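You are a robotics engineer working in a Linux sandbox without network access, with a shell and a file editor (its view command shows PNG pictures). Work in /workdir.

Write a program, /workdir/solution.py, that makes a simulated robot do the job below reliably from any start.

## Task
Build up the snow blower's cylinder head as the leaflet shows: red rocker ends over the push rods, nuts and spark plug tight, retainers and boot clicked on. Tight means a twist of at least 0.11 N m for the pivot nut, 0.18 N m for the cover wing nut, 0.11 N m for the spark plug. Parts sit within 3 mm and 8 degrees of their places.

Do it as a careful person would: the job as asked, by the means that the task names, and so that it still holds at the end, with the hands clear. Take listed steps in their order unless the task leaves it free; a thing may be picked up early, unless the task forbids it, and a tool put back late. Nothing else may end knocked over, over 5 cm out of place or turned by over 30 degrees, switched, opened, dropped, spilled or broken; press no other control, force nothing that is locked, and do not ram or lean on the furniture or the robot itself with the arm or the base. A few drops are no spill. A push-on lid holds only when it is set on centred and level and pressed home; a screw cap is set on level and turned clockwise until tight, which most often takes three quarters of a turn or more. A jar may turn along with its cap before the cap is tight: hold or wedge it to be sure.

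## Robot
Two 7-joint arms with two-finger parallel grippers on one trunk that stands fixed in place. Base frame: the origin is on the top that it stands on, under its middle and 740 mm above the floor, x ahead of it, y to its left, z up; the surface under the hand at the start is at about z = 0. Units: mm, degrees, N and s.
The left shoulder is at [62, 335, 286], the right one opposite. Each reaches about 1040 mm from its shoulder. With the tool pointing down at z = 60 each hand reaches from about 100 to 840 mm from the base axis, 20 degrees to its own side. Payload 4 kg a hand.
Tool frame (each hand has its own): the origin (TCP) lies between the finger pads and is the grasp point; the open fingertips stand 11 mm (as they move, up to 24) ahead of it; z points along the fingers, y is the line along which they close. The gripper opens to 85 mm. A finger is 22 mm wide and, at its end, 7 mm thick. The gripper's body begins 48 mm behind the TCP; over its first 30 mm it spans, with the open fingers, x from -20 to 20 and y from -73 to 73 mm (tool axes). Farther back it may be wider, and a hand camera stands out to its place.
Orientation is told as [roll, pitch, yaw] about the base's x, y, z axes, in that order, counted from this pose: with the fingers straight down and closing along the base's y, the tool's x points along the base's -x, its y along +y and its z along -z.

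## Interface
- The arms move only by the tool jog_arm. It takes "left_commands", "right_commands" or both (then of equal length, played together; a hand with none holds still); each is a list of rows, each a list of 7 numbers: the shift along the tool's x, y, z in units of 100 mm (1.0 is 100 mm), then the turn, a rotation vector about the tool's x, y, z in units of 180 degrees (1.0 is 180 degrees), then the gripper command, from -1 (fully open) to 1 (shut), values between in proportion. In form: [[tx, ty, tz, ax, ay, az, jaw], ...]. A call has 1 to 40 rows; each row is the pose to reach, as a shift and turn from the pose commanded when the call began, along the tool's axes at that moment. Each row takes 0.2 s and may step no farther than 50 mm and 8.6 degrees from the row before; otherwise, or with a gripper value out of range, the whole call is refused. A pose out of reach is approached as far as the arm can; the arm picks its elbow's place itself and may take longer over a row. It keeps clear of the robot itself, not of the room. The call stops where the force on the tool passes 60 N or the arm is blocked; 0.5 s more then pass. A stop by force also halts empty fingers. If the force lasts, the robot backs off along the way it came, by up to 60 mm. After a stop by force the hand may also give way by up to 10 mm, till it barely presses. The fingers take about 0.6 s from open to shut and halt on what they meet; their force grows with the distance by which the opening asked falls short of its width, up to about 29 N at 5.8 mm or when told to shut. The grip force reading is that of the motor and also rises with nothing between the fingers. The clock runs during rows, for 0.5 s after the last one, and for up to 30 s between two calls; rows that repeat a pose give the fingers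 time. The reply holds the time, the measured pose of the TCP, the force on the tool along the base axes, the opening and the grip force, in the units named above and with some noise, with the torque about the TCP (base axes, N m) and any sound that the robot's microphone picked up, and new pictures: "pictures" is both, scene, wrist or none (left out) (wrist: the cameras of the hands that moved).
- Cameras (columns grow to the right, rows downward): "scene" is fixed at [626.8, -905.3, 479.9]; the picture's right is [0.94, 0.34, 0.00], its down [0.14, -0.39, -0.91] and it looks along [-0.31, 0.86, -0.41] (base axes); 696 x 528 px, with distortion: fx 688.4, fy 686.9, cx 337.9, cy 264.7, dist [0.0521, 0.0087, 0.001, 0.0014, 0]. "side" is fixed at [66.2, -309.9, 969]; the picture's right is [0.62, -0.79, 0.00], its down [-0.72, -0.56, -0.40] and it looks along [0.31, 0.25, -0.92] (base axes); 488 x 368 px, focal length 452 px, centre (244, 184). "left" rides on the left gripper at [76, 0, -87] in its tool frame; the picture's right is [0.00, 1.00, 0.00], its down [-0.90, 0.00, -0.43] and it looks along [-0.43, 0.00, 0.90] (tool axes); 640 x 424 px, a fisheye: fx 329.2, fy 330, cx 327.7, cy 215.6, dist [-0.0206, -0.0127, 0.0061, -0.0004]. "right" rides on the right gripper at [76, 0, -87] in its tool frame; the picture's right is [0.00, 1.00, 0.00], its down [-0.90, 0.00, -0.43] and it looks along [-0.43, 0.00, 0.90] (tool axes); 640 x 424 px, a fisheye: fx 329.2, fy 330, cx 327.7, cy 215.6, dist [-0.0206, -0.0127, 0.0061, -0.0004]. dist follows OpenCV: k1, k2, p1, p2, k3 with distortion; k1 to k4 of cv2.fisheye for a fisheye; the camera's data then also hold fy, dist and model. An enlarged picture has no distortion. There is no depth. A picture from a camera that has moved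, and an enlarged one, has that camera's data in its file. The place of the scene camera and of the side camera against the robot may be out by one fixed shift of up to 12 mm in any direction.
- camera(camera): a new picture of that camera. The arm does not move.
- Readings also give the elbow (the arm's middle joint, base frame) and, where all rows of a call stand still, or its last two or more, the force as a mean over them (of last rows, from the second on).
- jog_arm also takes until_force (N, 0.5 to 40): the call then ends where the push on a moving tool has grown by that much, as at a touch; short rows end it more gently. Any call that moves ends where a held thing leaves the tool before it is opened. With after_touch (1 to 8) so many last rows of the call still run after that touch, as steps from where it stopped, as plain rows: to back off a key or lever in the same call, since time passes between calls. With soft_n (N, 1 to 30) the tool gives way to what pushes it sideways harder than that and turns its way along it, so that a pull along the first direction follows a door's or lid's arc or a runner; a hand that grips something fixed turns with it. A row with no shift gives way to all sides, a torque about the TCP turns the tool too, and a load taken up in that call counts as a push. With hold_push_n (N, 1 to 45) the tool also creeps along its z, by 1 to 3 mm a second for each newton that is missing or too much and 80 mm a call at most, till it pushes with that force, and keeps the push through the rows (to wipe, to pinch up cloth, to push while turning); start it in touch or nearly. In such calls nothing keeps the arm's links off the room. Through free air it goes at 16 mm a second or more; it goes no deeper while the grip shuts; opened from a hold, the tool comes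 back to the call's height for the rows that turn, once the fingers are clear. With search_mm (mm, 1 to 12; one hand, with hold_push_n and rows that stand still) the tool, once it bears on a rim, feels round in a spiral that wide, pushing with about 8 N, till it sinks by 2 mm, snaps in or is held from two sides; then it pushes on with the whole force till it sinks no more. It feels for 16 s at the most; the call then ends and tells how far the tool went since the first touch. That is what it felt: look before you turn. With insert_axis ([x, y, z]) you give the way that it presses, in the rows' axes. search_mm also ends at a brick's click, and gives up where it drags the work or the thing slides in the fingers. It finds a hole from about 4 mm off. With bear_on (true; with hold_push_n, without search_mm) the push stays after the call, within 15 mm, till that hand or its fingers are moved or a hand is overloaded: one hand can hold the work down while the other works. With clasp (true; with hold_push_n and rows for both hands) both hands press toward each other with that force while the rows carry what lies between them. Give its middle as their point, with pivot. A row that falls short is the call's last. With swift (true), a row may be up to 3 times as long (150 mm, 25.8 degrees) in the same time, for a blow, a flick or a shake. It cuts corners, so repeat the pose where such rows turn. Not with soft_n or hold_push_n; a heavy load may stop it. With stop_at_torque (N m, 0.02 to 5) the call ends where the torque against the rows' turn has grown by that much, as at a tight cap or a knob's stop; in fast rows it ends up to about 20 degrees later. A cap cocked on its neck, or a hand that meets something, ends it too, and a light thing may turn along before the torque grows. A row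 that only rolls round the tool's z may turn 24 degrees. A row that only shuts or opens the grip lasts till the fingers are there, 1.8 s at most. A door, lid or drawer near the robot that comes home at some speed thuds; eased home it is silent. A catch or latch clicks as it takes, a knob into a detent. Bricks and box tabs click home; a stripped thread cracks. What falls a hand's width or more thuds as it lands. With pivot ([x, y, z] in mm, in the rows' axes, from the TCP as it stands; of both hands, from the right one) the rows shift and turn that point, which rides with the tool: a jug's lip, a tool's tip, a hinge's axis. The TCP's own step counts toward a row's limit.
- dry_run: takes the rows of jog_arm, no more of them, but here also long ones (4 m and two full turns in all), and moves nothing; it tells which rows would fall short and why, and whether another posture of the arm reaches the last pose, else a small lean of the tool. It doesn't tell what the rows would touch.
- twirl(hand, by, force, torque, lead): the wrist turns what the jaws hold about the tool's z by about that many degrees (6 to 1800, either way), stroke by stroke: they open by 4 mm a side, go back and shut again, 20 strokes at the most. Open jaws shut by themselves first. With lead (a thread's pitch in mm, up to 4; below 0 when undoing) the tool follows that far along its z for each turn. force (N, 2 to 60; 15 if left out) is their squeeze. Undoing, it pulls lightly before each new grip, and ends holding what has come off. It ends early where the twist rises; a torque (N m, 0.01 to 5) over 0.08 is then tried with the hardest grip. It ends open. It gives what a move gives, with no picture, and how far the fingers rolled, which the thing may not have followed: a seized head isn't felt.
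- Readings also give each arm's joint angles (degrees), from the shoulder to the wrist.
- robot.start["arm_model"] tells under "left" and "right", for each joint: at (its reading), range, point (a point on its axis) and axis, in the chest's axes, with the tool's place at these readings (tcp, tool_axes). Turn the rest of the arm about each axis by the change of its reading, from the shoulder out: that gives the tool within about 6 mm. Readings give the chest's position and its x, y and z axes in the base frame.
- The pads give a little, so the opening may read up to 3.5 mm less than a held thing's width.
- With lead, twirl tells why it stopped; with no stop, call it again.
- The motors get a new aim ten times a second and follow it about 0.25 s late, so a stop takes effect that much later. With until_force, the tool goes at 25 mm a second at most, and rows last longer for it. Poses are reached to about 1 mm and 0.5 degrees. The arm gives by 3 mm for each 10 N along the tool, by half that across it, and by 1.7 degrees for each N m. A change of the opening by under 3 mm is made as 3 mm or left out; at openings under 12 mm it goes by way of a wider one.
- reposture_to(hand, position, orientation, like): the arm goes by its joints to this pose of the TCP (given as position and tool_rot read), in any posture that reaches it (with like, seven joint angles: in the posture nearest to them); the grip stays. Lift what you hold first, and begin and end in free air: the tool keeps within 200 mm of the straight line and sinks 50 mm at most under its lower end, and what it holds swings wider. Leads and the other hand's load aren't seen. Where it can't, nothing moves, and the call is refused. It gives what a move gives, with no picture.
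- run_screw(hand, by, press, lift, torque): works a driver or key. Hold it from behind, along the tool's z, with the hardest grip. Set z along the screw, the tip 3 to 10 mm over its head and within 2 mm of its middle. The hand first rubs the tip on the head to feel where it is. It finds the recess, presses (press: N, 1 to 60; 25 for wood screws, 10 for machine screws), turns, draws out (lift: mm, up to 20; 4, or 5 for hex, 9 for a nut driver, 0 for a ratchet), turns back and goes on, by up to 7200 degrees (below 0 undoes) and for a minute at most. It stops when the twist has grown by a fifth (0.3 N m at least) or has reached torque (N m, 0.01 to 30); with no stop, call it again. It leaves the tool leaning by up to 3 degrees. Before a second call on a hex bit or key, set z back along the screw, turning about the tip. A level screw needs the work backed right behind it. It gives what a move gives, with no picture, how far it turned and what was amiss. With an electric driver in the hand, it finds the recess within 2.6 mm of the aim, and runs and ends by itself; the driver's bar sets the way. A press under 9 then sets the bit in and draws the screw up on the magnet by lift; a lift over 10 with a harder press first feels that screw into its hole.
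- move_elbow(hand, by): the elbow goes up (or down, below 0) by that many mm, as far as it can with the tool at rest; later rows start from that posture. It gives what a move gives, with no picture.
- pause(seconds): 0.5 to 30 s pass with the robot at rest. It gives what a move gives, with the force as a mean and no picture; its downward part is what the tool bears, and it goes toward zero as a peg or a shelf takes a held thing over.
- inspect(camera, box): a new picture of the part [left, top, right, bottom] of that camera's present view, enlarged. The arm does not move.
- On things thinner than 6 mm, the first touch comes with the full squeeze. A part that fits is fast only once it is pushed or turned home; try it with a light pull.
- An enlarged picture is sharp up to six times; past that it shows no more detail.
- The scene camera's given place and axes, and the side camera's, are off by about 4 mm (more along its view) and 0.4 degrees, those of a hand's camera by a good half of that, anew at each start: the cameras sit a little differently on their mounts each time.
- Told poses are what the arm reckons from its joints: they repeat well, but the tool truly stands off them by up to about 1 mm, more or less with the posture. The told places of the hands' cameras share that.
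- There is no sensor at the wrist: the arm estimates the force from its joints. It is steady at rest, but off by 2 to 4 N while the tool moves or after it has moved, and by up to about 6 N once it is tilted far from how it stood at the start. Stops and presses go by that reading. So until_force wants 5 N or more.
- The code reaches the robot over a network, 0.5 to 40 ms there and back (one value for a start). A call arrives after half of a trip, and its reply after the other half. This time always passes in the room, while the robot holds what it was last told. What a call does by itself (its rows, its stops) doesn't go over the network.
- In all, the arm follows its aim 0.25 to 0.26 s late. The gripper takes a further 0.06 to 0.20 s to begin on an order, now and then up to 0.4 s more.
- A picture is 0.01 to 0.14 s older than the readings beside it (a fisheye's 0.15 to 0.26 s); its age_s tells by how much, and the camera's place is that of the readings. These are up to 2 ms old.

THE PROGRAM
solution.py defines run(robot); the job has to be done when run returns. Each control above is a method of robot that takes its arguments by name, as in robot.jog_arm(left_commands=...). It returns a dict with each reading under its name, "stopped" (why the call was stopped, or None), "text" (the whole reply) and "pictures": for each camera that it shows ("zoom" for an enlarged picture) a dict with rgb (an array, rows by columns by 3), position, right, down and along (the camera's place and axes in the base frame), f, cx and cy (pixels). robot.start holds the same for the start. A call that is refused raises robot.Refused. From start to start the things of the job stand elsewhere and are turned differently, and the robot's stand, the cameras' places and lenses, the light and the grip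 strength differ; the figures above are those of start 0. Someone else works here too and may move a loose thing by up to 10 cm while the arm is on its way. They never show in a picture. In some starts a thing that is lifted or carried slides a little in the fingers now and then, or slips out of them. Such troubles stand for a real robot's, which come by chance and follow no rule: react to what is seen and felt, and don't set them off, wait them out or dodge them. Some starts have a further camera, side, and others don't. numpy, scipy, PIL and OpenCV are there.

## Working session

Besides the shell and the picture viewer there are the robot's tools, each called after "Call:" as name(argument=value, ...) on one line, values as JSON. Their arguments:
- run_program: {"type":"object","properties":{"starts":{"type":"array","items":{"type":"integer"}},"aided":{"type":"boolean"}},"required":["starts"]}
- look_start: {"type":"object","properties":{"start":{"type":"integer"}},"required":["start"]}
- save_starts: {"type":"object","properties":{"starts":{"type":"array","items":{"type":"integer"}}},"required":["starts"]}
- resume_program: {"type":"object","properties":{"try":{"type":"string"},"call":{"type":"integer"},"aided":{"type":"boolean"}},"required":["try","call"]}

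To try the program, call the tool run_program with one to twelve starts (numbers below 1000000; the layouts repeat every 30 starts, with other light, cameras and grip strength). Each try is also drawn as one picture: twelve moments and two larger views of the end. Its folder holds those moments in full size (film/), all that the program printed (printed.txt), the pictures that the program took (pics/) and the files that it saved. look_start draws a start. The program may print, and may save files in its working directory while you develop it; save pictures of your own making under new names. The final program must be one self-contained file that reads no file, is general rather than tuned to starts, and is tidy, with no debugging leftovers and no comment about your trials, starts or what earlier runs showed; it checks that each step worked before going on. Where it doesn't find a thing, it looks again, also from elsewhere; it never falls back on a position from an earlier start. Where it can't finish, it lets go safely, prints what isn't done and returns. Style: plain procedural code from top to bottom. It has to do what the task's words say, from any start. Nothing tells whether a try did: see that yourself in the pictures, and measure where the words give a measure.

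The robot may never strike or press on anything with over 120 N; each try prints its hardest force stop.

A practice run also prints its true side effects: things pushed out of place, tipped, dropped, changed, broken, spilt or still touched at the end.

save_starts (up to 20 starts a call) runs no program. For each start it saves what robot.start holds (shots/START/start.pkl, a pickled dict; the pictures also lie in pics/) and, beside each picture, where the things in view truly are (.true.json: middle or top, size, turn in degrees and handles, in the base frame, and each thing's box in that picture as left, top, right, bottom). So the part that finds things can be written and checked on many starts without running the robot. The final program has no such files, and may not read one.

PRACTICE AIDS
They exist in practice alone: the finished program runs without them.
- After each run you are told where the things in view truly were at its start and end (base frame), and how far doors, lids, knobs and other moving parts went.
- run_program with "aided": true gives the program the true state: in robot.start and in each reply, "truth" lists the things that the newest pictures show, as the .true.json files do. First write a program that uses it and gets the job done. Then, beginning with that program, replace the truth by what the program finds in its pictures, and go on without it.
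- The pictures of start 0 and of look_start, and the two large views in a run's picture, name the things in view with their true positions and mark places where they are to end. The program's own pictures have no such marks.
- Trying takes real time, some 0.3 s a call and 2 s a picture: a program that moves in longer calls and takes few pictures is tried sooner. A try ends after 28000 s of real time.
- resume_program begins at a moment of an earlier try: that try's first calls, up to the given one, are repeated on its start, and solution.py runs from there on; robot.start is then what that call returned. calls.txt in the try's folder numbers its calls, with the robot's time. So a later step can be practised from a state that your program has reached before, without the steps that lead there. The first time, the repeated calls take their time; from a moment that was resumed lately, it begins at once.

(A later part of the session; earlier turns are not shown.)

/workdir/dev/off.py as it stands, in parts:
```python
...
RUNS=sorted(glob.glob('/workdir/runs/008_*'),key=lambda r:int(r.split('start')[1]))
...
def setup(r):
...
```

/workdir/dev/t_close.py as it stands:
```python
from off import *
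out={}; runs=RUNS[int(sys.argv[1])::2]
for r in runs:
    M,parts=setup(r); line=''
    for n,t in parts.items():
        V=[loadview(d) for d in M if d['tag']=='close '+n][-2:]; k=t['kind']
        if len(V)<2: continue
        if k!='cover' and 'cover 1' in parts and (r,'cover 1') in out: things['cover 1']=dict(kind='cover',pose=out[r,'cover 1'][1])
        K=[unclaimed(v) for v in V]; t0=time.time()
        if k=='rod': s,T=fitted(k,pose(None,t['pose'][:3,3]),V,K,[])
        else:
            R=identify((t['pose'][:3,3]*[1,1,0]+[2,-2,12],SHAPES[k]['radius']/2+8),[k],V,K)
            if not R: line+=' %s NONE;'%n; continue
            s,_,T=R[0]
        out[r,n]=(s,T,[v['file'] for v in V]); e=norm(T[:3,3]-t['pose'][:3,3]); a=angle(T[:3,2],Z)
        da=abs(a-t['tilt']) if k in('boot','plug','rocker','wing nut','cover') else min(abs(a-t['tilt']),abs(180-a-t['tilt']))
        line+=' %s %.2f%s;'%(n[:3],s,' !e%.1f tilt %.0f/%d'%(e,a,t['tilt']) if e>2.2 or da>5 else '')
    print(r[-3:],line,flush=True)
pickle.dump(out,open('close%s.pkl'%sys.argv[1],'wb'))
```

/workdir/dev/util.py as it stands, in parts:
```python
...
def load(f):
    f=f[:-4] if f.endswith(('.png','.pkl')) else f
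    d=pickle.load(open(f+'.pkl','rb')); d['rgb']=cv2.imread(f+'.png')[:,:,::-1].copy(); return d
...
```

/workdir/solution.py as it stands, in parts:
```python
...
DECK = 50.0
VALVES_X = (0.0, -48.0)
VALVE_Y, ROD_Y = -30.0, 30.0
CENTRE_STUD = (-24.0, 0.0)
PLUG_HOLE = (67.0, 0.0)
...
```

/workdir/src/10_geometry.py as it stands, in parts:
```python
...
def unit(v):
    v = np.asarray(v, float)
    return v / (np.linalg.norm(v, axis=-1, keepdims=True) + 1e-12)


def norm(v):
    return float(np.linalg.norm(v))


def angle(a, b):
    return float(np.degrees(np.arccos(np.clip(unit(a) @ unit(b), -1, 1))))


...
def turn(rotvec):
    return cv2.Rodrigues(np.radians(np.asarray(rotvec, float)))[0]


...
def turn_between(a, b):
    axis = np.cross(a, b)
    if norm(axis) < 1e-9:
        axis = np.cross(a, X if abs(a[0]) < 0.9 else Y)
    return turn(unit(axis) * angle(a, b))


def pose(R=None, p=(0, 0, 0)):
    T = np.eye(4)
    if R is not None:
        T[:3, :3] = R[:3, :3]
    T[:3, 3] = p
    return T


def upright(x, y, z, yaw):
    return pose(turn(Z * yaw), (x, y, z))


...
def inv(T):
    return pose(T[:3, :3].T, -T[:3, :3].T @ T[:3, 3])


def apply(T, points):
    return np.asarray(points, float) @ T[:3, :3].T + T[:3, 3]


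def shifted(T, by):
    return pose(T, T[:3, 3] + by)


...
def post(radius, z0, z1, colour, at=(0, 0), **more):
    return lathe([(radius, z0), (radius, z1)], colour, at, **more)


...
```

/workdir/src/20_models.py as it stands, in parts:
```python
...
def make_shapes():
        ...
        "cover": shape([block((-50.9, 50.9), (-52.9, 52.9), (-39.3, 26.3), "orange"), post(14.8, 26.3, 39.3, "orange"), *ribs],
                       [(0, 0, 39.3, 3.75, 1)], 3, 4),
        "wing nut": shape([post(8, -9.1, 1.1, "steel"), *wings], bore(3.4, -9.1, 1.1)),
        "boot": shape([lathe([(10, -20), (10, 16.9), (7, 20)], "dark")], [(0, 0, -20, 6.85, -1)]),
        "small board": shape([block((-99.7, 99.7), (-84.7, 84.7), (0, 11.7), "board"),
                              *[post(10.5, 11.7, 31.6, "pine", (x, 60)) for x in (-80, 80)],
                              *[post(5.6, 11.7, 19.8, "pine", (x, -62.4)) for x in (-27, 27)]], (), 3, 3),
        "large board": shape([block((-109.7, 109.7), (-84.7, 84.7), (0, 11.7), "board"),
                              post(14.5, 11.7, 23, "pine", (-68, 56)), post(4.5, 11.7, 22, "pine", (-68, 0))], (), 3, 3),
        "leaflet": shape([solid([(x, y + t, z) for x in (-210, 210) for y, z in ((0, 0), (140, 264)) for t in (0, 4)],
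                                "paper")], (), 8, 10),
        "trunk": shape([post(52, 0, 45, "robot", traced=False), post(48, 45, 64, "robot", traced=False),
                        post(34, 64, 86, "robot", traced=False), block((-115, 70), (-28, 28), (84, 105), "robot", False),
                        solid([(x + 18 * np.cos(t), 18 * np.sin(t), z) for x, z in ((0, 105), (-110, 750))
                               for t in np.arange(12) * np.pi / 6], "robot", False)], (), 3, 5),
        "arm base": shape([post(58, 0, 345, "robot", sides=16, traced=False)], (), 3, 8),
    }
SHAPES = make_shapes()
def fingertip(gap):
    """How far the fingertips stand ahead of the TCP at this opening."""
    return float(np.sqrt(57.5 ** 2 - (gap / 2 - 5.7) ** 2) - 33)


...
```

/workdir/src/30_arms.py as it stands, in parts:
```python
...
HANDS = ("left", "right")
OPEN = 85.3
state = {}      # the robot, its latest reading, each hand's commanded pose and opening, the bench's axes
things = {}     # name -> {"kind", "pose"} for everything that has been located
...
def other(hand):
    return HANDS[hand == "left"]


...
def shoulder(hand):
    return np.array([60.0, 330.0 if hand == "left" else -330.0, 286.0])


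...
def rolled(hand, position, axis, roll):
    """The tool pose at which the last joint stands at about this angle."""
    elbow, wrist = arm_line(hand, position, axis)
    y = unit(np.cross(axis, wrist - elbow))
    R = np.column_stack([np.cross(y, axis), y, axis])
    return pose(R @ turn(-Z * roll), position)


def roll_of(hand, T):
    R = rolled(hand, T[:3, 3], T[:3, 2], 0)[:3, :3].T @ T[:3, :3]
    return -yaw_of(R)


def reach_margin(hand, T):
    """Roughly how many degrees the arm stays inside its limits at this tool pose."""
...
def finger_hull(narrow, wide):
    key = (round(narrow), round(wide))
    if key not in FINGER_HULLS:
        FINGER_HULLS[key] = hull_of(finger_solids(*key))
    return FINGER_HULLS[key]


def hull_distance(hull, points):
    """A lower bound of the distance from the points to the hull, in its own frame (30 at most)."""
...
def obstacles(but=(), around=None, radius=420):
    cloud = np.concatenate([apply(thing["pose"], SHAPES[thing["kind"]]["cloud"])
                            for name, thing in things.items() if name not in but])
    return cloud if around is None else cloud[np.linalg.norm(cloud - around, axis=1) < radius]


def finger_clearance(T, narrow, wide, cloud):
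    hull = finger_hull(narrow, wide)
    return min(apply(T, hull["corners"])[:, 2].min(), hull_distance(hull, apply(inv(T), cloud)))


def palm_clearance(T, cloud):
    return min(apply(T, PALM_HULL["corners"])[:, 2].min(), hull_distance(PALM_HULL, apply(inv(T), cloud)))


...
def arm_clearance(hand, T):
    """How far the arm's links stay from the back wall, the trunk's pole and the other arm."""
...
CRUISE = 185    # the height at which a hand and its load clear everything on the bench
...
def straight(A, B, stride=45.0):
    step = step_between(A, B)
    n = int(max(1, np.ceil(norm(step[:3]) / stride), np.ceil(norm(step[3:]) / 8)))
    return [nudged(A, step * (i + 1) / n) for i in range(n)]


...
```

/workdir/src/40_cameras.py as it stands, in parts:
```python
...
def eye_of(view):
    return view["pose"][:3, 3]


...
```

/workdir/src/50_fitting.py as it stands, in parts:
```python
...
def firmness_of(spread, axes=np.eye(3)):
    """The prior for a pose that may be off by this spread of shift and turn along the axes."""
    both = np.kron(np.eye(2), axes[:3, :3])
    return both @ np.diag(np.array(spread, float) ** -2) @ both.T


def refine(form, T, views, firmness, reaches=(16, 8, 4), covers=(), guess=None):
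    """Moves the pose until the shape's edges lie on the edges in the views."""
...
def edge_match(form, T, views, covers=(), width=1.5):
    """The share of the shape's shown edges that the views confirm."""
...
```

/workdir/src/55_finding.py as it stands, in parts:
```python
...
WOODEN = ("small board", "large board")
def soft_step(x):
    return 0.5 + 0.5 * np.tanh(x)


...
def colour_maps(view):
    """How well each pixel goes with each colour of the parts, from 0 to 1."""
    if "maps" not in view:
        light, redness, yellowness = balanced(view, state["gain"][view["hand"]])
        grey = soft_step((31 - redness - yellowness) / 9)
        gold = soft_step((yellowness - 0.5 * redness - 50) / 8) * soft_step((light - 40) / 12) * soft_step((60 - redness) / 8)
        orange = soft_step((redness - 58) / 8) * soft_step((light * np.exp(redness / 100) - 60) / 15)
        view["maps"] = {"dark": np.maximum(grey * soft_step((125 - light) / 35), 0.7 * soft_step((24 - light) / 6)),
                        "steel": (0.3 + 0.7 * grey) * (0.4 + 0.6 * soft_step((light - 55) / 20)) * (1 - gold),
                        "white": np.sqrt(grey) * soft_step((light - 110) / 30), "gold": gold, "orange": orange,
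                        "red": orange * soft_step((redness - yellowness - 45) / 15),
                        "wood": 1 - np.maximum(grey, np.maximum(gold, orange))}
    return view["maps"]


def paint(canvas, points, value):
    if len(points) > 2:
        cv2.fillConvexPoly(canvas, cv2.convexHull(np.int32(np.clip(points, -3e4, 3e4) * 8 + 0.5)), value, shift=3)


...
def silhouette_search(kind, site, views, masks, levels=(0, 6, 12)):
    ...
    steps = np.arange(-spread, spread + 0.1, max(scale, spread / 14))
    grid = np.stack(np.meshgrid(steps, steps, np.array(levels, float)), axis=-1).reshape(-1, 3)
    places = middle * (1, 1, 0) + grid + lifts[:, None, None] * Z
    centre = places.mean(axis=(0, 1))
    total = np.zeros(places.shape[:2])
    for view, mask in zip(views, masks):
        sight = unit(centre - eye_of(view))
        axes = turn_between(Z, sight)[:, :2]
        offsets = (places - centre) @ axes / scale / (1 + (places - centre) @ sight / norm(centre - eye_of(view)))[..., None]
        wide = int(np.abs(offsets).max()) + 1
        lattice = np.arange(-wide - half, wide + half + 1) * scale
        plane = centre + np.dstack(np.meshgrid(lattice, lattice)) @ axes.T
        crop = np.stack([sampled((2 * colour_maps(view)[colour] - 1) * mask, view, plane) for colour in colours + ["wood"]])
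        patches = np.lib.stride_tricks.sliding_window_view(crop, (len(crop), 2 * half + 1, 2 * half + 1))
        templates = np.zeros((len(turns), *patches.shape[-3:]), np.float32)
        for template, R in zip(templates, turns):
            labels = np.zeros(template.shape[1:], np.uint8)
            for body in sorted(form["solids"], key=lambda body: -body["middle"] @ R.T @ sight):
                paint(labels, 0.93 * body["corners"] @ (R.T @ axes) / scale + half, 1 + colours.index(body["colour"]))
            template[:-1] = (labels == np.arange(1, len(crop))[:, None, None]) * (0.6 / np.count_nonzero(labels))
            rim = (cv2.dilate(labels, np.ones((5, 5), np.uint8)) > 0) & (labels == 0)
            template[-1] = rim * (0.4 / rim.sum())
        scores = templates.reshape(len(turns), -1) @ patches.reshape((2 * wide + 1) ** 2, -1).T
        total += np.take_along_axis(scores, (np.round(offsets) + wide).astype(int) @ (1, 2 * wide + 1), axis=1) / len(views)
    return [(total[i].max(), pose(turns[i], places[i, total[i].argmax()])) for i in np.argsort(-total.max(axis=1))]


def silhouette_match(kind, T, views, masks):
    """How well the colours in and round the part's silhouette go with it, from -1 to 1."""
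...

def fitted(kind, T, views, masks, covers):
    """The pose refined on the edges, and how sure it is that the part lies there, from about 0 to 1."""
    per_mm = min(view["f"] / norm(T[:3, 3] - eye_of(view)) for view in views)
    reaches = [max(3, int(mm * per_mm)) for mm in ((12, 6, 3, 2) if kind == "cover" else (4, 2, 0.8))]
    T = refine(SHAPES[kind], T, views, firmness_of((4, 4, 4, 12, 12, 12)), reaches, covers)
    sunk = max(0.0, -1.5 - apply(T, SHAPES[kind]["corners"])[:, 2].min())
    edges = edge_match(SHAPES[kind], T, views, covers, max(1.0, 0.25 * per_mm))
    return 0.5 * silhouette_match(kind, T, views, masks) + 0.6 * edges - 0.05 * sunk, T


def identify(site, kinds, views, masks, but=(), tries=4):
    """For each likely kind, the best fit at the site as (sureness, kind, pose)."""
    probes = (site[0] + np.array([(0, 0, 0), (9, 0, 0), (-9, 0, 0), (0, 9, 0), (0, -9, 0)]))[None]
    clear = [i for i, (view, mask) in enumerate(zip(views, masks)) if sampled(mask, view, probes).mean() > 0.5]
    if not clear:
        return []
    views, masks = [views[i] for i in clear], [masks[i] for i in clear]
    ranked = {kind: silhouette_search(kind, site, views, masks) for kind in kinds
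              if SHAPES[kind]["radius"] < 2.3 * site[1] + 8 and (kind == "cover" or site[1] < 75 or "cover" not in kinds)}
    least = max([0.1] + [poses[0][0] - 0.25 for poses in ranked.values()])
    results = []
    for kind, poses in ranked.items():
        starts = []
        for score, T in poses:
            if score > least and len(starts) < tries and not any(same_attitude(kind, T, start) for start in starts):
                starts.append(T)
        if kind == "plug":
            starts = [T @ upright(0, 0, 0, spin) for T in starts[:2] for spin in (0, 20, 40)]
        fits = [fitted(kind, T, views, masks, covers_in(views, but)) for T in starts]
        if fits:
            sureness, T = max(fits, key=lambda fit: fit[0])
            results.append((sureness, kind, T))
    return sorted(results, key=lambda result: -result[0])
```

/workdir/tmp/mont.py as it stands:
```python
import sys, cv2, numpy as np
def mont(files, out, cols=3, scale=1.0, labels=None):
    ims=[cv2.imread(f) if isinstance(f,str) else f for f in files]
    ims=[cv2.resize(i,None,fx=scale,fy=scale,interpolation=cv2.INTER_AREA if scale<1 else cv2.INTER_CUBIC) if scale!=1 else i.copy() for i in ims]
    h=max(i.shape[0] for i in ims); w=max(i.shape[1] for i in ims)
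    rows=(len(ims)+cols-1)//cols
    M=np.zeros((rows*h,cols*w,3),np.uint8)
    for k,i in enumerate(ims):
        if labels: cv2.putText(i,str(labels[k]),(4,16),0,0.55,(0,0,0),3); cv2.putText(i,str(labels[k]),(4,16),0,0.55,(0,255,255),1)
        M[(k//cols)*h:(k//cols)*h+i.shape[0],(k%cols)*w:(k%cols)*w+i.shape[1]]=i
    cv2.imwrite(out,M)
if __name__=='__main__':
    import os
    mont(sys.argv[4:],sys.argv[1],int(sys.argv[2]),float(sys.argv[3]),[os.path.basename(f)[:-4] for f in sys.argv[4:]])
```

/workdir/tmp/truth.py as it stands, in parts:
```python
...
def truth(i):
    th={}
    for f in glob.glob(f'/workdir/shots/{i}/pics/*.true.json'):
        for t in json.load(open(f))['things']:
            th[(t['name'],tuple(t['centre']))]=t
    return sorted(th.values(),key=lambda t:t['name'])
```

```bash
cd /workdir && export OMP_NUM_THREADS=1 OPENBLAS_NUM_THREADS=1; python3 - <<'E'
s=open('/workdir/src/55_finding.py').read()
s=s.replace("orange = soft_step((redness - 58) / 8) * soft_step((light * np.exp(redness / 100) - 60) / 15)","orange = soft_step((redness - 0.6 * yellowness - 19) / 4) * soft_step((light * np.exp(redness / 100) - 70) / 15)")
s=s.replace('"steel": (0.3 + 0.7 * grey) * (0.4 + 0.6 * soft_step((light - 55) / 20)) * (1 - gold),','"steel": (0.5 + 0.5 * grey * np.tanh((light - 50) / 20)) * (1 - gold),')
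s=s.replace('''                paint(labels, 0.93 * body["corners"] @ (R.T @ axes) / scale + half, 1 + colours.index(body["colour"]))''','''                paint(labels, 0.94 * flattened(body["corners"] @ R.T) + half, 1 + colours.index(body["colour"]))''')
s=s.replace('''        offsets = (places - centre) @ axes / scale / (1 + (places - centre) @ sight / norm(centre - eye_of(view)))[..., None]
''','''        distance = norm(centre - eye_of(view))

        def flattened(points):
            return points @ axes / scale / (1 + points @ sight / distance)[..., None]

        offsets = flattened(places - centre)
''')
old=s[s.index('def fitted'):s.index('def identify')]
new='''def lowest(kind, T):
    return float(apply(T, SHAPES[kind]["corners"])[:, 2].min())


def laid_flat(kind, T):
    """The nearest pose in which the part rests flat on the bench or a board, if there is one close by."""
    up = T[2, :3]
    rests = {"rocker": (Z, X, -X), "plug": (Z,), "wing nut": (Z, -Z), "cover": (Z,)}.get(kind, (Z, -Z, unit(up * (1, 1, 0))))
    rest = max(rests, key=lambda rest: rest @ up)
    if angle(rest, up) > 5:
        return None
    flat = pose(T[:3, :3] @ turn_between(rest, up), T[:3, 3])
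    level = min((0, 11.8), key=lambda level: abs(level - lowest(kind, flat)))
    return shifted(flat, Z * (level - lowest(kind, flat))) if abs(level - lowest(kind, flat)) < 6.5 else None


def fitted(kind, T, views, masks, covers):
    """The pose refined on the edges, and how sure it is that the part lies there, from about 0 to 1."""
    form = SHAPES[kind]
    per_mm = min(view["f"] / norm(T[:3, 3] - eye_of(view)) for view in views)
    reaches = [max(3, int(mm * per_mm)) for mm in ((12, 6, 3, 2) if kind == "cover" else (4, 2, 0.8))]
    poses = [(0, refine(form, T, views, firmness_of((4, 4, 4, 12, 12, 12)), reaches, covers))]
    for flat in filter(lambda flat: flat is not None, (laid_flat(kind, T), laid_flat(kind, poses[0][1]))):
        poses.append((0.05, refine(form, flat, views, firmness_of((4, 4, 0.4, 0.1, 0.1, 12)), reaches, covers)))
    return max([(0.5 * silhouette_match(kind, T, views, masks) + 0.6 * edge_match(form, T, views, covers, max(1.0, 0.25 * per_mm))
                 + bonus + 0.05 * min(0.0, lowest(kind, T) + 1.5), T) for bonus, T in poses], key=lambda fit: fit[0])


'''
s=s.replace(old,new)
s=s.replace('''        if kind == "plug":
            starts = [T @ upright(0, 0, 0, spin) for T in starts[:2] for spin in (0, 20, 40)]
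''','''        starts += [T for score, T in poses if score > least and T[2, 2] > 0.999 and not any(T is start for start in starts)][:1]
        if kind == "plug":
            starts = [T @ upright(0, 0, 0, spin) for T in starts[:2] for spin in (0, 20, 40)]
        if kind in ("nut", "boot"):
            starts += [T @ pose(turn(X * 180)) for T in starts]
''')
open('/workdir/src/55_finding.py','w').write(s)
s=open('/workdir/src/20_models.py').read()
s=s.replace('post(14.5, 11.7, 23, "pine", (-68, 56)), post(4.5, 11.7, 22, "pine", (-68, 0))','post(14.2, 11.7, 23, "pine", (-68.5, 60)), post(4.5, 11.7, 20.7, "pine", (-68.5, 0))')
open('/workdir/src/20_models.py','w').write(s)
s=open('/workdir/dev/t_close.py').read()
s=s.replace("if k in('boot','plug','rocker','wing nut','cover')","if k in('boot','plug','rocker','wing nut','cover','nut')").replace("' !e%.1f tilt %.0f/%d'%(e,a,t['tilt'])","' !e%s tilt %.0f/%d'%((T[:3,3]-t['pose'][:3,3]).round(1),a,t['tilt'])").replace("e>2.2","e>2")
s=s.replace("        out[r,n]=","        if t['tilt']==0 and k in('retainer','rocker','wing nut','rod'): DZ.append((V[0]['hand']=='right',refine(SHAPES[k],T,V,firmness_of([3,3,3,.1,.1,3]),(8,4))[2,3]-T[2,3]))\n        out[r,n]=").replace("out={};","out={}; DZ=[];")
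s+="DZ=np.array(DZ); print([(DZ[DZ[:,0]==h,1].mean().round(2),DZ[DZ[:,0]==h,1].std().round(2)) for h in(0,1)])\n"
open('/workdir/dev/t_close.py','w').write(s)
E
cd dev; python3 t_close.py 0 & python3 t_close.py 1; wait
```

```text
rt0  win 0.86; nut 0.84; nut 0.76; boo 0.97; rod 0.70; rod 0.70; roc 0.77; roc 0.72; plu 0.83; ret 0.67; ret 0.72; cov 0.80; spr 0.80; spr 0.78;
rt1  win 0.87; nut 0.80; nut 0.83; boo 0.92; rod 0.74; rod 0.73; roc 0.72; roc 0.79; plu 0.86; ret 0.88; ret 0.86; cov 0.85; spr 0.87; spr 0.85;
rt4  win 0.90; nut 0.79 !e[-0.1 -0.  -0.6] tilt 0/180; nut 0.85; boo 0.97; rod 0.65; rod 0.68; roc 0.78; roc 0.72; plu 0.86; ret 0.78; ret 0.72; cov 0.84; spr 0.83; spr 0.61;
rt5  win 0.77; nut 0.82; nut 0.85; boo 0.93; rod 0.70; rod 0.70; roc 0.75; roc 0.79; plu 0.79; ret 0.89; ret 0.86; cov 0.82; spr 0.77; spr 0.66;
rt6  win 0.83; nut 0.87; nut 0.75; boo 0.98; rod 0.69; rod 0.73; roc 0.80; roc 0.80; plu 0.83; ret 0.86; ret 0.85; cov 0.87; spr 0.76; spr 0.83;
rt8  win 0.83; nut 0.82; nut 0.81; boo 0.82; rod 0.72; rod 0.70; roc 0.71; roc 0.81; plu 0.71; ret 0.84; ret 0.71; cov 0.76; spr 0.74; spr 0.81;
t14  win 0.88; nut 0.81; nut 0.85; boo 0.93; rod 0.70; rod 0.70; roc 0.91; roc 0.82; plu 0.81; ret 0.91; ret 0.83; cov 0.83; spr 0.84; spr 0.75;
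t10  win 0.79; nut 0.83; nut 0.82; boo 0.96; rod 0.67; rod 0.77; roc 0.77; roc 0.78; plu 0.74; ret 0.76; ret 0.79; cov 0.88; spr 0.82; spr 0.82;
t17  win 0.86; nut 0.85; nut 0.79; boo 0.84; rod 0.67; rod 0.72; roc 0.89; roc 0.87; plu 0.81; ret 0.83; ret 0.90; cover 1 NONE; spr 0.82; spr 0.62;
t20  win 0.81; nut 0.74; nut 0.78; boo 0.97; rod 0.76; rod 0.66; roc 0.80; roc 0.82; plu 0.81; ret 0.80; ret 0.80; cov 0.80; spr 0.82; spr 0.80;
t22  win 0.87; nut 0.84; nut 0.83 !e[-1.8 -0.4 -0.8] tilt 0/0; boo 0.90; rod 0.67; rod 0.72; roc 0.68 !e[-1.3 -0.1  0.2] tilt 12/0; roc 0.85; plu 0.82; ret 0.83; ret 0.83; cov 0.81; spr 0.83; spr 0.86;
[(np.float64(0.05), np.float64(0.1)), (np.float64(0.09), np.float64(0.2))]
t23  win 0.85; nut 0.88; nut 0.88; boo 0.97; rod 0.62; rod 0.74; roc 0.82; roc 0.74; plu 0.80; ret 0.78; ret 0.76 !e[-1.4  0.4  1.7] tilt 44/43; cov 0.75; spr 0.78; spr 0.74;
[(np.float64(0.09), np.float64(0.1)), (np.float64(0.02), np.float64(0.14))]
```

```bash
cd /workdir && export OMP_NUM_THREADS=1 OPENBLAS_NUM_THREADS=1; sed -i 's/    if angle(rest, up) > 5:/    if angle(rest, up) > 16:/' src/55_finding.py && cat > src/60_planning.py <<'E'


# --------------------------------------------------------------------------------------
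# Planning a move: a grasp, and where the part goes with it (to its seat, or down again on the bench)
# --------------------------------------------------------------------------------------

ROUND = ("spring", "retainer", "rod", "nut", "plug", "boot")
REVERSIBLE = ("spring", "retainer", "rod", "nut")

# Where the pads may bear: the closing axis (None: any across z), the width, the two ends of the
# line of contact, and whether the part can be fitted in that grip.
GRIPS = {
    "spring": [(None, 20, -10 * Z, 10 * Z, True), (Z, 22, -8 * X, 8 * X, False), (Z, 22, -8 * Y, 8 * Y, False)],
    "retainer": [(None, 22, -3.5 * Z, 3.5 * Z, True), (Z, 8, -9 * X, 9 * X, False), (Z, 8, -9 * Y, 9 * Y, False)],
    "rod": [(None, 6, 12 * Z, 31 * Z, True)],
    "rocker": [(X, 12, (0, 19, -2.5), (0, 35, -2.5), True), (X, 10, (0, -19, -3.5), (0, -35, -4.5), True),
               (X, 13.7, (0, -11, -1), (0, 11, -1), False), (Z, 11, (0, -11, -1), (0, 11, -1), False),
               (Y, 72, (-4.5, 0, -4.2), (4.5, 0, -4.2), False)],
    "nut": [(None, 16.6, -6 * Z, 6 * Z, True), (Z, 13, -7 * X, 7 * X, False), (Z, 13, -7 * Y, 7 * Y, False)],
    "plug": [(None, 12, -3 * Z, 20 * Z, True)],
    "cover": [(None, 29.6, 28 * Z, 39 * Z, True)],
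    "wing nut": [(Y, 16, -8.5 * Z, 0.5 * Z, True), (X, 37.4, 1 * Z, 8 * Z, True)],
    "boot": [(None, 20, -8 * Z, 16 * Z, True)],
}
LEAN = {"retainer": 35, "nut": 24, "spring": 14, "rocker": 20, "wing nut": 10}   # a part rights itself from this lean
FIT_TILT = {"rod": 50}     # how far the tool may stand off the part's axis while the part is fitted
PAD_PLACES = np.array([(across, depth) for across in (0, -4, 4, -8, 8) for depth in (-6, -3, -1.5, 0, 1.5, 3, 5, 8)])


def closing_axes(axis, P):
    """The directions in the part's frame along which the fingers might close."""
    if axis is not None:
        return [axis, -axis]
    level = np.cross(P[2, :3], Z)
    level = unit(level) if norm(level) > 0.15 else X
    return [turn(Z * azimuth) @ level for azimuth in range(0, 360, 15)]


def grasps(kind, P):
    """Grasps of a part at the pose P, the firmest first. Their pose is the tool's, in the part's frame."""
    found = []
    for axis, width, one_end, other_end, fits in GRIPS[kind]:
        line = np.linspace(one_end, other_end, 21)
        tips = np.array([(x, y * (width / 2 + 13), fingertip(width)) for x in (-11, 11) for y in (-1, 1)])
        for y in closing_axes(axis, P):
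            if abs(y @ P[2, :3]) > 0.72:
                continue
            down = -Z if abs(y[2]) < 0.5 else unit(y * (y @ P[2, :3]) - P[2, :3])
            for swing in np.arange(-180, 180, 7.5):
                z = turn(y * swing) @ down
                tilt = angle(z, -P[2, :3])
                if tilt > 57:
                    continue
                R = np.column_stack([np.cross(y, z), y, z])
                middles = np.c_[PAD_PLACES[:, 0], 0 * PAD_PLACES[:, 0], fingertip(width) - PAD_PLACES[:, 1]]
                on_pad = middles[:, None] + (line - line[10]) @ R
                covered = ((np.abs(on_pad[..., 0]) < 10.5) & (on_pad[..., 2] < fingertip(width) - 0.8)).mean(axis=1)
                length = covered * norm(line[-1] - line[0])
                origins = line[10] - middles @ R.T
                low = apply(P, origins)[:, 2] + (tips @ R.T @ P[2, :3]).min()
                for i in np.flatnonzero((length > 3.9) & (low > 0.9)):
                    merit = (min(length[i], 11) * 0.5 + 2 * covered[i] - 0.2 * abs(PAD_PLACES[i, 0]) - (tilt / 30) ** 2
                             - 4 * abs(y @ P[2, :3]) - 0.05 * abs(PAD_PLACES[i, 1] - 3))
                    found.append({"pose": pose(R, origins[i]), "width": width, "fits": fits, "merit": merit,
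                                  "family": (width, *np.round(R, 2).ravel())})
    return sorted(found, key=lambda grasp: -grasp["merit"])


def access(hand, T, width, cloud, sideways=True):
    """How the hand gets to the pose T from above: the room there, the fingers' opening and the poses on the way down."""
    near = cloud[np.linalg.norm(cloud - T[:3, 3], axis=1) < 125]
    room, opening = max([(min(finger_clearance(T, width, opening, near), 4) + 0.1 * (opening - width), opening)
                         for opening in (min(OPEN, width + 12), width + 7)])
    room -= 0.1 * (opening - width)
    if room < 0.8 or palm_clearance(T, cloud) < 6:
        return None
    for back in (0, 50, 110) if sideways and T[2, 2] > -0.98 else (0,):
        raised = shifted(T, Z * 12)
        turn_up = shifted(raised, -T[:3, 2] * back)
        way = straight(T, raised, 6) + straight(raised, turn_up, 17)
        way += straight(turn_up, shifted(turn_up, Z * max(20, CRUISE - turn_up[2, 3])), 20)
        if all(finger_clearance(A, width, opening, cloud) > min(room - 0.3, 3) and palm_clearance(A, cloud) > 6
               and reach_margin(hand, A) > -2 for A in way):
            return {"room": room, "opening": opening,
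                    "way": [shifted(turn_up, Z * max(0, 33 - back)), raised, T]}
    return None


def within_reach(hand, T):
    return reach_margin(hand, T) > 3 and arm_clearance(hand, T) > 0


def seat_for(hand, name, grasp, seats):
    """The best way to bring the part to one of its seats in this grasp."""
    kind = things[name]["kind"]
    flip = pose(turn(X * 180)) if kind in REVERSIBLE and grasp["pose"][2, 2] > 0 else np.eye(4)
    if not grasp["fits"] or angle((flip @ grasp["pose"])[:3, 2], -Z) > FIT_TILT.get(kind, 0) + grasp.get("slack", 0.5):
        return None
    cloud = obstacles([name], seats[0][:3, 3], 260)
    options = []
    for seat in seats:
        T = seat @ flip @ grasp["pose"]
        if within_reach(hand, T) and finger_clearance(T, grasp["width"], grasp["width"] + 7, cloud) > 0.8:
            options.append((min(finger_clearance(T, grasp["width"], grasp["width"] + 12, cloud), 5)
                            + min(reach_margin(hand, T), 25) / 8 - abs(roll_of(hand, T)) / 90, seat @ flip, T))
    for _, seat, T in sorted(options, key=lambda option: -option[0]):
        entry = access(hand, T, grasp["width"], cloud, sideways=False)
        if entry:
            return {**entry, "pose": seat, "seated": True}
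    return None


def free_spots(name):
    """Open, level places on the bench or the boards where the part can be set down, the best first."""
    grid = apply(state["bench"], [(x, y, 0) for x in range(-130, 620, 20) for y in range(-190, 130, 20)])
    cloud = obstacles([name])
    level, room = np.zeros(len(grid)), cKDTree(cloud[cloud[:, 2] > 14, :2]).query(grid[:, :2])[0]
    for board in WOODEN:
        beyond = np.abs(apply(inv(things[board]["pose"]), grid)[:, :2]) - SHAPES[board]["corners"][:, :2].max(axis=0)
        level[beyond.max(axis=1) < 0] = 11.8
        room = np.minimum(room, np.where(beyond.max(axis=1) < 0, -2.2 * beyond.max(axis=1), beyond.max(axis=1) + 5))
    low_parts = [thing["pose"][:2, 3] for other_name, thing in things.items() if other_name != name]
    room = np.minimum(room, cKDTree(low_parts).query(grid[:, :2])[0] - 10)
    grid[:, 2] = level
    tall = cKDTree(cloud[cloud[:, 2] > 85, :2]).query(grid[:, :2])[0]
    merit = (np.minimum(room, 65) + np.minimum(tall, 170) / 4
             - np.linalg.norm(grid - things[name]["pose"][:3, 3], axis=1) / 15)
    spots = []
    for i in np.argsort(-merit):
        if room[i] > max(34, SHAPES[things[name]["kind"]]["radius"] + 8) and all(norm(grid[i] - spot) > 70 for spot in spots):
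            spots.append(grid[i])
    return spots[:7]


def rests_for(kind, grasp, upright_only):
    """Poses over the origin in which the part can be let go from this grasp, each with the pose it then settles in."""
    y, z = grasp["pose"][:3, 1], grasp["pose"][:3, 2]
    ups = [Z, -Z] if kind in REVERSIBLE else [Z]
    if not upright_only:
        ups += {"rocker": [X, -X], "wing nut": [Y, -Y], "cover": []}.get(
            kind, [unit(-z * (1, 1, 0))] if abs(z[2]) < 0.99 else [])
    rests = []
    for up in ups:
        if kind == "rod" and abs(up[2]) > 0.5 or angle(up, -z) > 57 + LEAN.get(kind, 0):
            continue
        lean = min(LEAN.get(kind, 0), max(0, angle(up, -z) - 30))
        held, settled = [pose(turn_between(u, Z)) for u in (turn(unit(np.cross(up, -z)) * lean) @ up, up)]
        held, settled = [shifted(P, -Z * lowest(kind, P)) for P in (held, settled)]
        low = apply(held @ grasp["pose"], finger_hull(grasp["width"], grasp["width"] + 7)["corners"])[:, 2].min()
        if 1.3 - low < (2.5 if kind in LEAN else 0.3):
            rests.append((shifted(held, Z * max(0, 1.3 - low)), settled))
    return rests


def rest_for(hand, name, grasp, seats, moves, memo):
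    """A way to set the part down from this grasp, so that this many more moves bring it to its seat."""
    kind = things[name]["kind"]
    for held, settled in rests_for(kind, grasp, moves == 1 and kind != "rod"):
        for number, spot in enumerate(memo["spots"]):
            places = [upright(*spot, yaw) for yaw in range(0, 360, 20)]
            places = [place for place in places if within_reach(hand, place @ held @ grasp["pose"])]
            for place in sorted(places, key=lambda place: -min(reach_margin(hand, place @ held @ grasp["pose"]), 25)
                                + abs(roll_of(hand, place @ held @ grasp["pose"])) / 10):
                P = place @ settled
                key = (number, moves, *np.round(P[:3, 2] * 2), *np.round(P[:3, 1] * 2 * (kind not in ROUND)))
                entry = memo.get(key, True) and access(hand, place @ held @ grasp["pose"], grasp["width"],
                                                       obstacles([name], spot))
                if entry and key not in memo:
                    memo[key] = any(move_by(either, name, P, seats, moves, memo, 1) for either in (hand, other(hand)))
                if entry and memo[key]:
                    return {**entry, "pose": place @ held, "settled": P, "seated": False}
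    return None


def move_by(hand, name, P, seats, moves, memo, choices=6):
    """The first of this many moves that bring the part from the pose P to its seat."""
    kind = things[name]["kind"]
    cloud = obstacles([name], P[:3, 3])
    own = SHAPES[kind]["cloud"]
    best, tried = None, {}
    for grasp in grasps(kind, P):
        G, width = grasp["pose"], grasp["width"]
        if best and (grasp["merit"] + 4 < best["merit"] or choices == 0):
            break
        off_axis = angle(G[:3, 2], -Z)
        off_axis = min(off_axis, 180 - off_axis) if kind in REVERSIBLE else off_axis
        if moves == 1 and (not grasp["fits"] or off_axis > FIT_TILT.get(kind, 0) + 0.5) or tried.get(grasp["family"], 0) > 3:
            continue
        if moves > 1 and not rests_for(kind, grasp, moves == 2 and kind != "rod"):
            continue
        if grasp["family"] not in tried:
            tried[grasp["family"]] = 0 if within_reach(hand, P @ G) and palm_clearance(P @ G, cloud) > 0 else 9
        pick = tried[grasp["family"]] < 9 and access(hand, P @ G, width, cloud)
        if not pick or hull_distance(finger_hull(pick["opening"], pick["opening"]), apply(inv(G), own)) < 1.5:
            continue
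        merit = grasp["merit"] + min(pick["room"], 3.5) - abs(roll_of(hand, P @ G)) / 150
        if best and merit <= best["merit"]:
            continue
        place = seat_for(hand, name, grasp, seats) if moves == 1 else rest_for(hand, name, grasp, seats, moves - 1, memo)
        tried[grasp["family"]] += 1
        if place:
            best, choices = {"hand": hand, "grasp": grasp, "pick": pick, "place": place, "merit": merit, "moves": moves}, choices - 1
    return best


def plan_move(name, seats, hands):
    memo = {"spots": free_spots(name)}
    for moves in (1, 2, 3):
        for hand in hands:
            plan = move_by(hand, name, things[name]["pose"], seats, moves, memo)
            if plan:
                return plan
    return None


# Each step of the job: the part's kind, and its middle's place on the head once it is fitted.
STEPS = ([("spring", (x, VALVE_Y, DECK + 11)) for x in VALVES_X] + [("retainer", (x, VALVE_Y, DECK + 26)) for x in VALVES_X]
         + [("rod", (x, ROD_Y, 54)) for x in VALVES_X] + [("rocker", (x, 0, SEAT + 6.5)) for x in VALVES_X]
         + [("nut", (x, 0, SEAT + 17.5)) for x in VALVES_X]
         + [("plug", (*PLUG_HOLE, BOSS_TOP + 16.8)), ("cover", (*CENTRE_STUD, DECK + 39.3)),
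            ("wing nut", (*CENTRE_STUD, DECK + 78.6 + 9.1)), ("boot", (*PLUG_HOLE, 90))])


def seats_of(kind, place):
    lift = 9 if kind in ("nut", "wing nut", "plug") else 0
    yaws = {"rocker": (0,), "cover": (0, 180)}.get(kind, range(0, 360, 15))
    return [things["head"]["pose"] @ upright(place[0], place[1], place[2] + lift, yaw) for yaw in yaws]
E
cd dev && cat > t_plan.py <<'E'
from off import *
out={**pickle.load(open('close0.pkl','rb')),**pickle.load(open('close1.pkl','rb'))}
def fake(r):
    M,parts=setup(r); d=M[-1]; state['bench']=d['bench']; state['held']={h:None for h in HANDS}
    for n,t in parts.items(): things[n]=dict(kind=t['kind'],pose=out[r,n][1] if (r,n) in out else t['pose'])
    from truth import truth
    for t in truth(int(r.split('start')[1])):
        if t['name']=='parts board' and t['size'][0]==220: things['large board']['pose']=upright(*t['centre'][:2],0,t['yaw'])
        if t['name']=='leaflet': things['leaflet']['pose']=upright(*t['centre'][:2],0,t['yaw'])@pose(None,(0,-96,0))
    if not any(t['name']=='leaflet' for t in truth(int(r.split('start')[1]))): things['leaflet']['pose']=state['bench']@pose(None,(390,160,0))
    state['reading']={h+'_elbow':shoulder(h)+421*Z for h in HANDS}; state['aim']={h:rolled(h,shoulder(h)+500*state['bench'][:3,0]+610*Z,state['bench'][:3,0],0) for h in HANDS}
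os.chdir('/workdir')
for r in RUNS[int(sys.argv[1])::2]:
    fake(r); line=''; cnt={}
    for kind,place in STEPS:
        cnt[kind]=cnt.get(kind,0)+1; n='%s %d'%(kind,cnt[kind]); t0=time.time(); hands=['right','left']; s=''
        for k in range(4):
            p=plan_move(n,seats_of(kind,place),hands)
            if not p: s+='NONE'; break
            s+='%s%d/%.0f'%(p['hand'][0],angle((things[n]['pose']@p['grasp']['pose'])[:3,2],-Z),p['pick']['room'])+('' if p['place']['seated'] else '>')
            if p['place']['seated']: break
            things[n]['pose']=p['place']['settled']; hands=[p['hand'],other(p['hand'])]
        things[n]['pose']=things['head']['pose']@pose(None,place)
        line+=' %s %s%s;'%(n[:3],s,' (%.0fs)'%(time.time()-t0) if time.time()-t0>4 else '')
    print(r[-3:],line,flush=True)
E
time (timeout 550 python3 t_plan.py 0 & timeout 550 python3 t_plan.py 1; wait)
```

```text
rt1  spr l0/3; spr l0/4 (4s); ret l0/3; ret r27/4>l0/2 (6s); rod r0/4 (10s); rod r0/4; roc r14/1>r0/3; roc r0/3; nut r22/2>l0/1; nut r0/4; plu r14/1>r39/2>r0/4 (7s); cov r7/4; win r0/4; boo r37/3>r0/4;
rt0  spr l0/4; spr l0/4; ret r22/1>l0/2 (9s); ret l0/3 (8s); rod r0/4; rod r0/4; roc r0/3; roc r21/3>r0/2; nut r0/3; nut r0/4; plu r30/1>r0/4 (5s); cov r0/4; win r22/1>r0/4; boo r16/2>r37/3>r0/4 (11s);
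rt4  spr r0/4; spr NONE; ret r5/3>r0/2; ret r0/3 (9s); rod r0/4 (9s); rod r0/4 (12s); roc r0/3; roc r0/3; nut r0/1; nut r0/2; plu l46/2>r0/4 (6s); cov r0/4; win r0/4; boo r37/3>r0/4;
rt5  spr l0/2 (4s); spr r30/3>r0/4 (7s); ret r0/3; ret l0/3 (8s); rod r0/4 (10s); rod r0/4 (11s); roc r0/4; roc r0/4; nut r0/4; nut r0/4; plu r39/1>r0/4 (6s); cov r0/4; win r0/4; boo r37/4>r37/3>r0/4 (10s);
rt8  spr r0/4; spr r0/4; ret r25/2>l0/2 (7s); ret r0/2; rod r0/4 (8s); rod r0/4 (11s); roc r0/4; roc r0/3; nut r14/4>r0/1; nut r0/4; plu l39/2>l0/4; cov r0/4; win r0/4; boo r37/2>r0/4;
rt6  spr r24/3>r0/4 (14s); spr l0/4; ret r13/4>r0/2 (16s); ret l0/3; rod r0/4; rod r0/4 (9s); roc r7/3>r0/2 (5s); roc l0/1; nut r7/3>r0/3 (17s); nut r14/4>r0/1; plu r9/4>r37/3>r0/4 (6s); cov r0/4; win r0/4; boo r0/4;
t14  spr r0/4; spr r15/4>l0/4 (12s); ret r0/2; ret r2/4>r0/2; rod r0/4 (8s); rod r0/4 (11s); roc r0/3; roc r0/3; nut r0/4; nut r0/3; plu r1/4>r37/3>r0/4 (5s); cov r8/4; win r0/4; boo r0/4 (4s);
t10  spr l0/3; spr r0/4; ret r0/2; ret r0/3 (5s); rod r0/4 (8s); rod r0/4 (11s); roc NONE (10s); roc r0/3; nut r0/2; nut r0/2>r15/3>r0/1 (6s); plu r7/4>l39/2>l0/4; cov r0/4; win r11/3>l0/4; boo r37/3>r0/4;
t20  spr l0/4; spr l0/4; ret r29/3>l0/2 (7s); ret r14/4>r0/2; rod r0/4 (9s); rod r0/4 (9s); roc r0/3; roc r0/3; nut r0/4; nut r0/3; plu r16/1>r39/1>r0/4 (8s); cov r0/4; win r0/4; boo r16/2>l37/3>r0/4 (8s);
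t17  spr r0/4; spr r22/3>r0/4 (8s); ret l42/3; ret r0/1; rod r0/4; rod r0/4 (10s); roc r0/4; roc r0/4; nut r0/4; nut r14/1>r0/3 (4s); plu r15/4>r39/1>r0/4 (5s); cov r0/4; win l0/4; boo r22/4>l46/1>l0/4 (5s);
t23  spr r0/4; spr r0/4; ret r7/3>l0/2 (5s); ret r8/3>l0/2 (6s); rod r0/4 (9s); rod r0/4 (11s); roc r0/2; roc r20/3; nut r0/1; nut r0/3 (4s); plu r0/4>l39/1>r0/4 (7s); cov r0/4; win NONE; boo r37/3>r0/4;
t22  spr r15/3>r0/4 (17s); spr r22/3>r0/4 (19s); ret r7/2>r0/2 (15s); ret r4/4>r0/2; rod r0/4; rod r0/4 (9s); roc l4/1>l0/2; roc l0/2; nut r15/1>r0/1; nut r7/3>r0/3 (20s); plu r37/4>r0/4; cov r0/4; win r0/4; boo r11/4>r37/3>r0/4 (7s);
real	6m31.460s
user	11m49.708s
sys	0m0.401s
```

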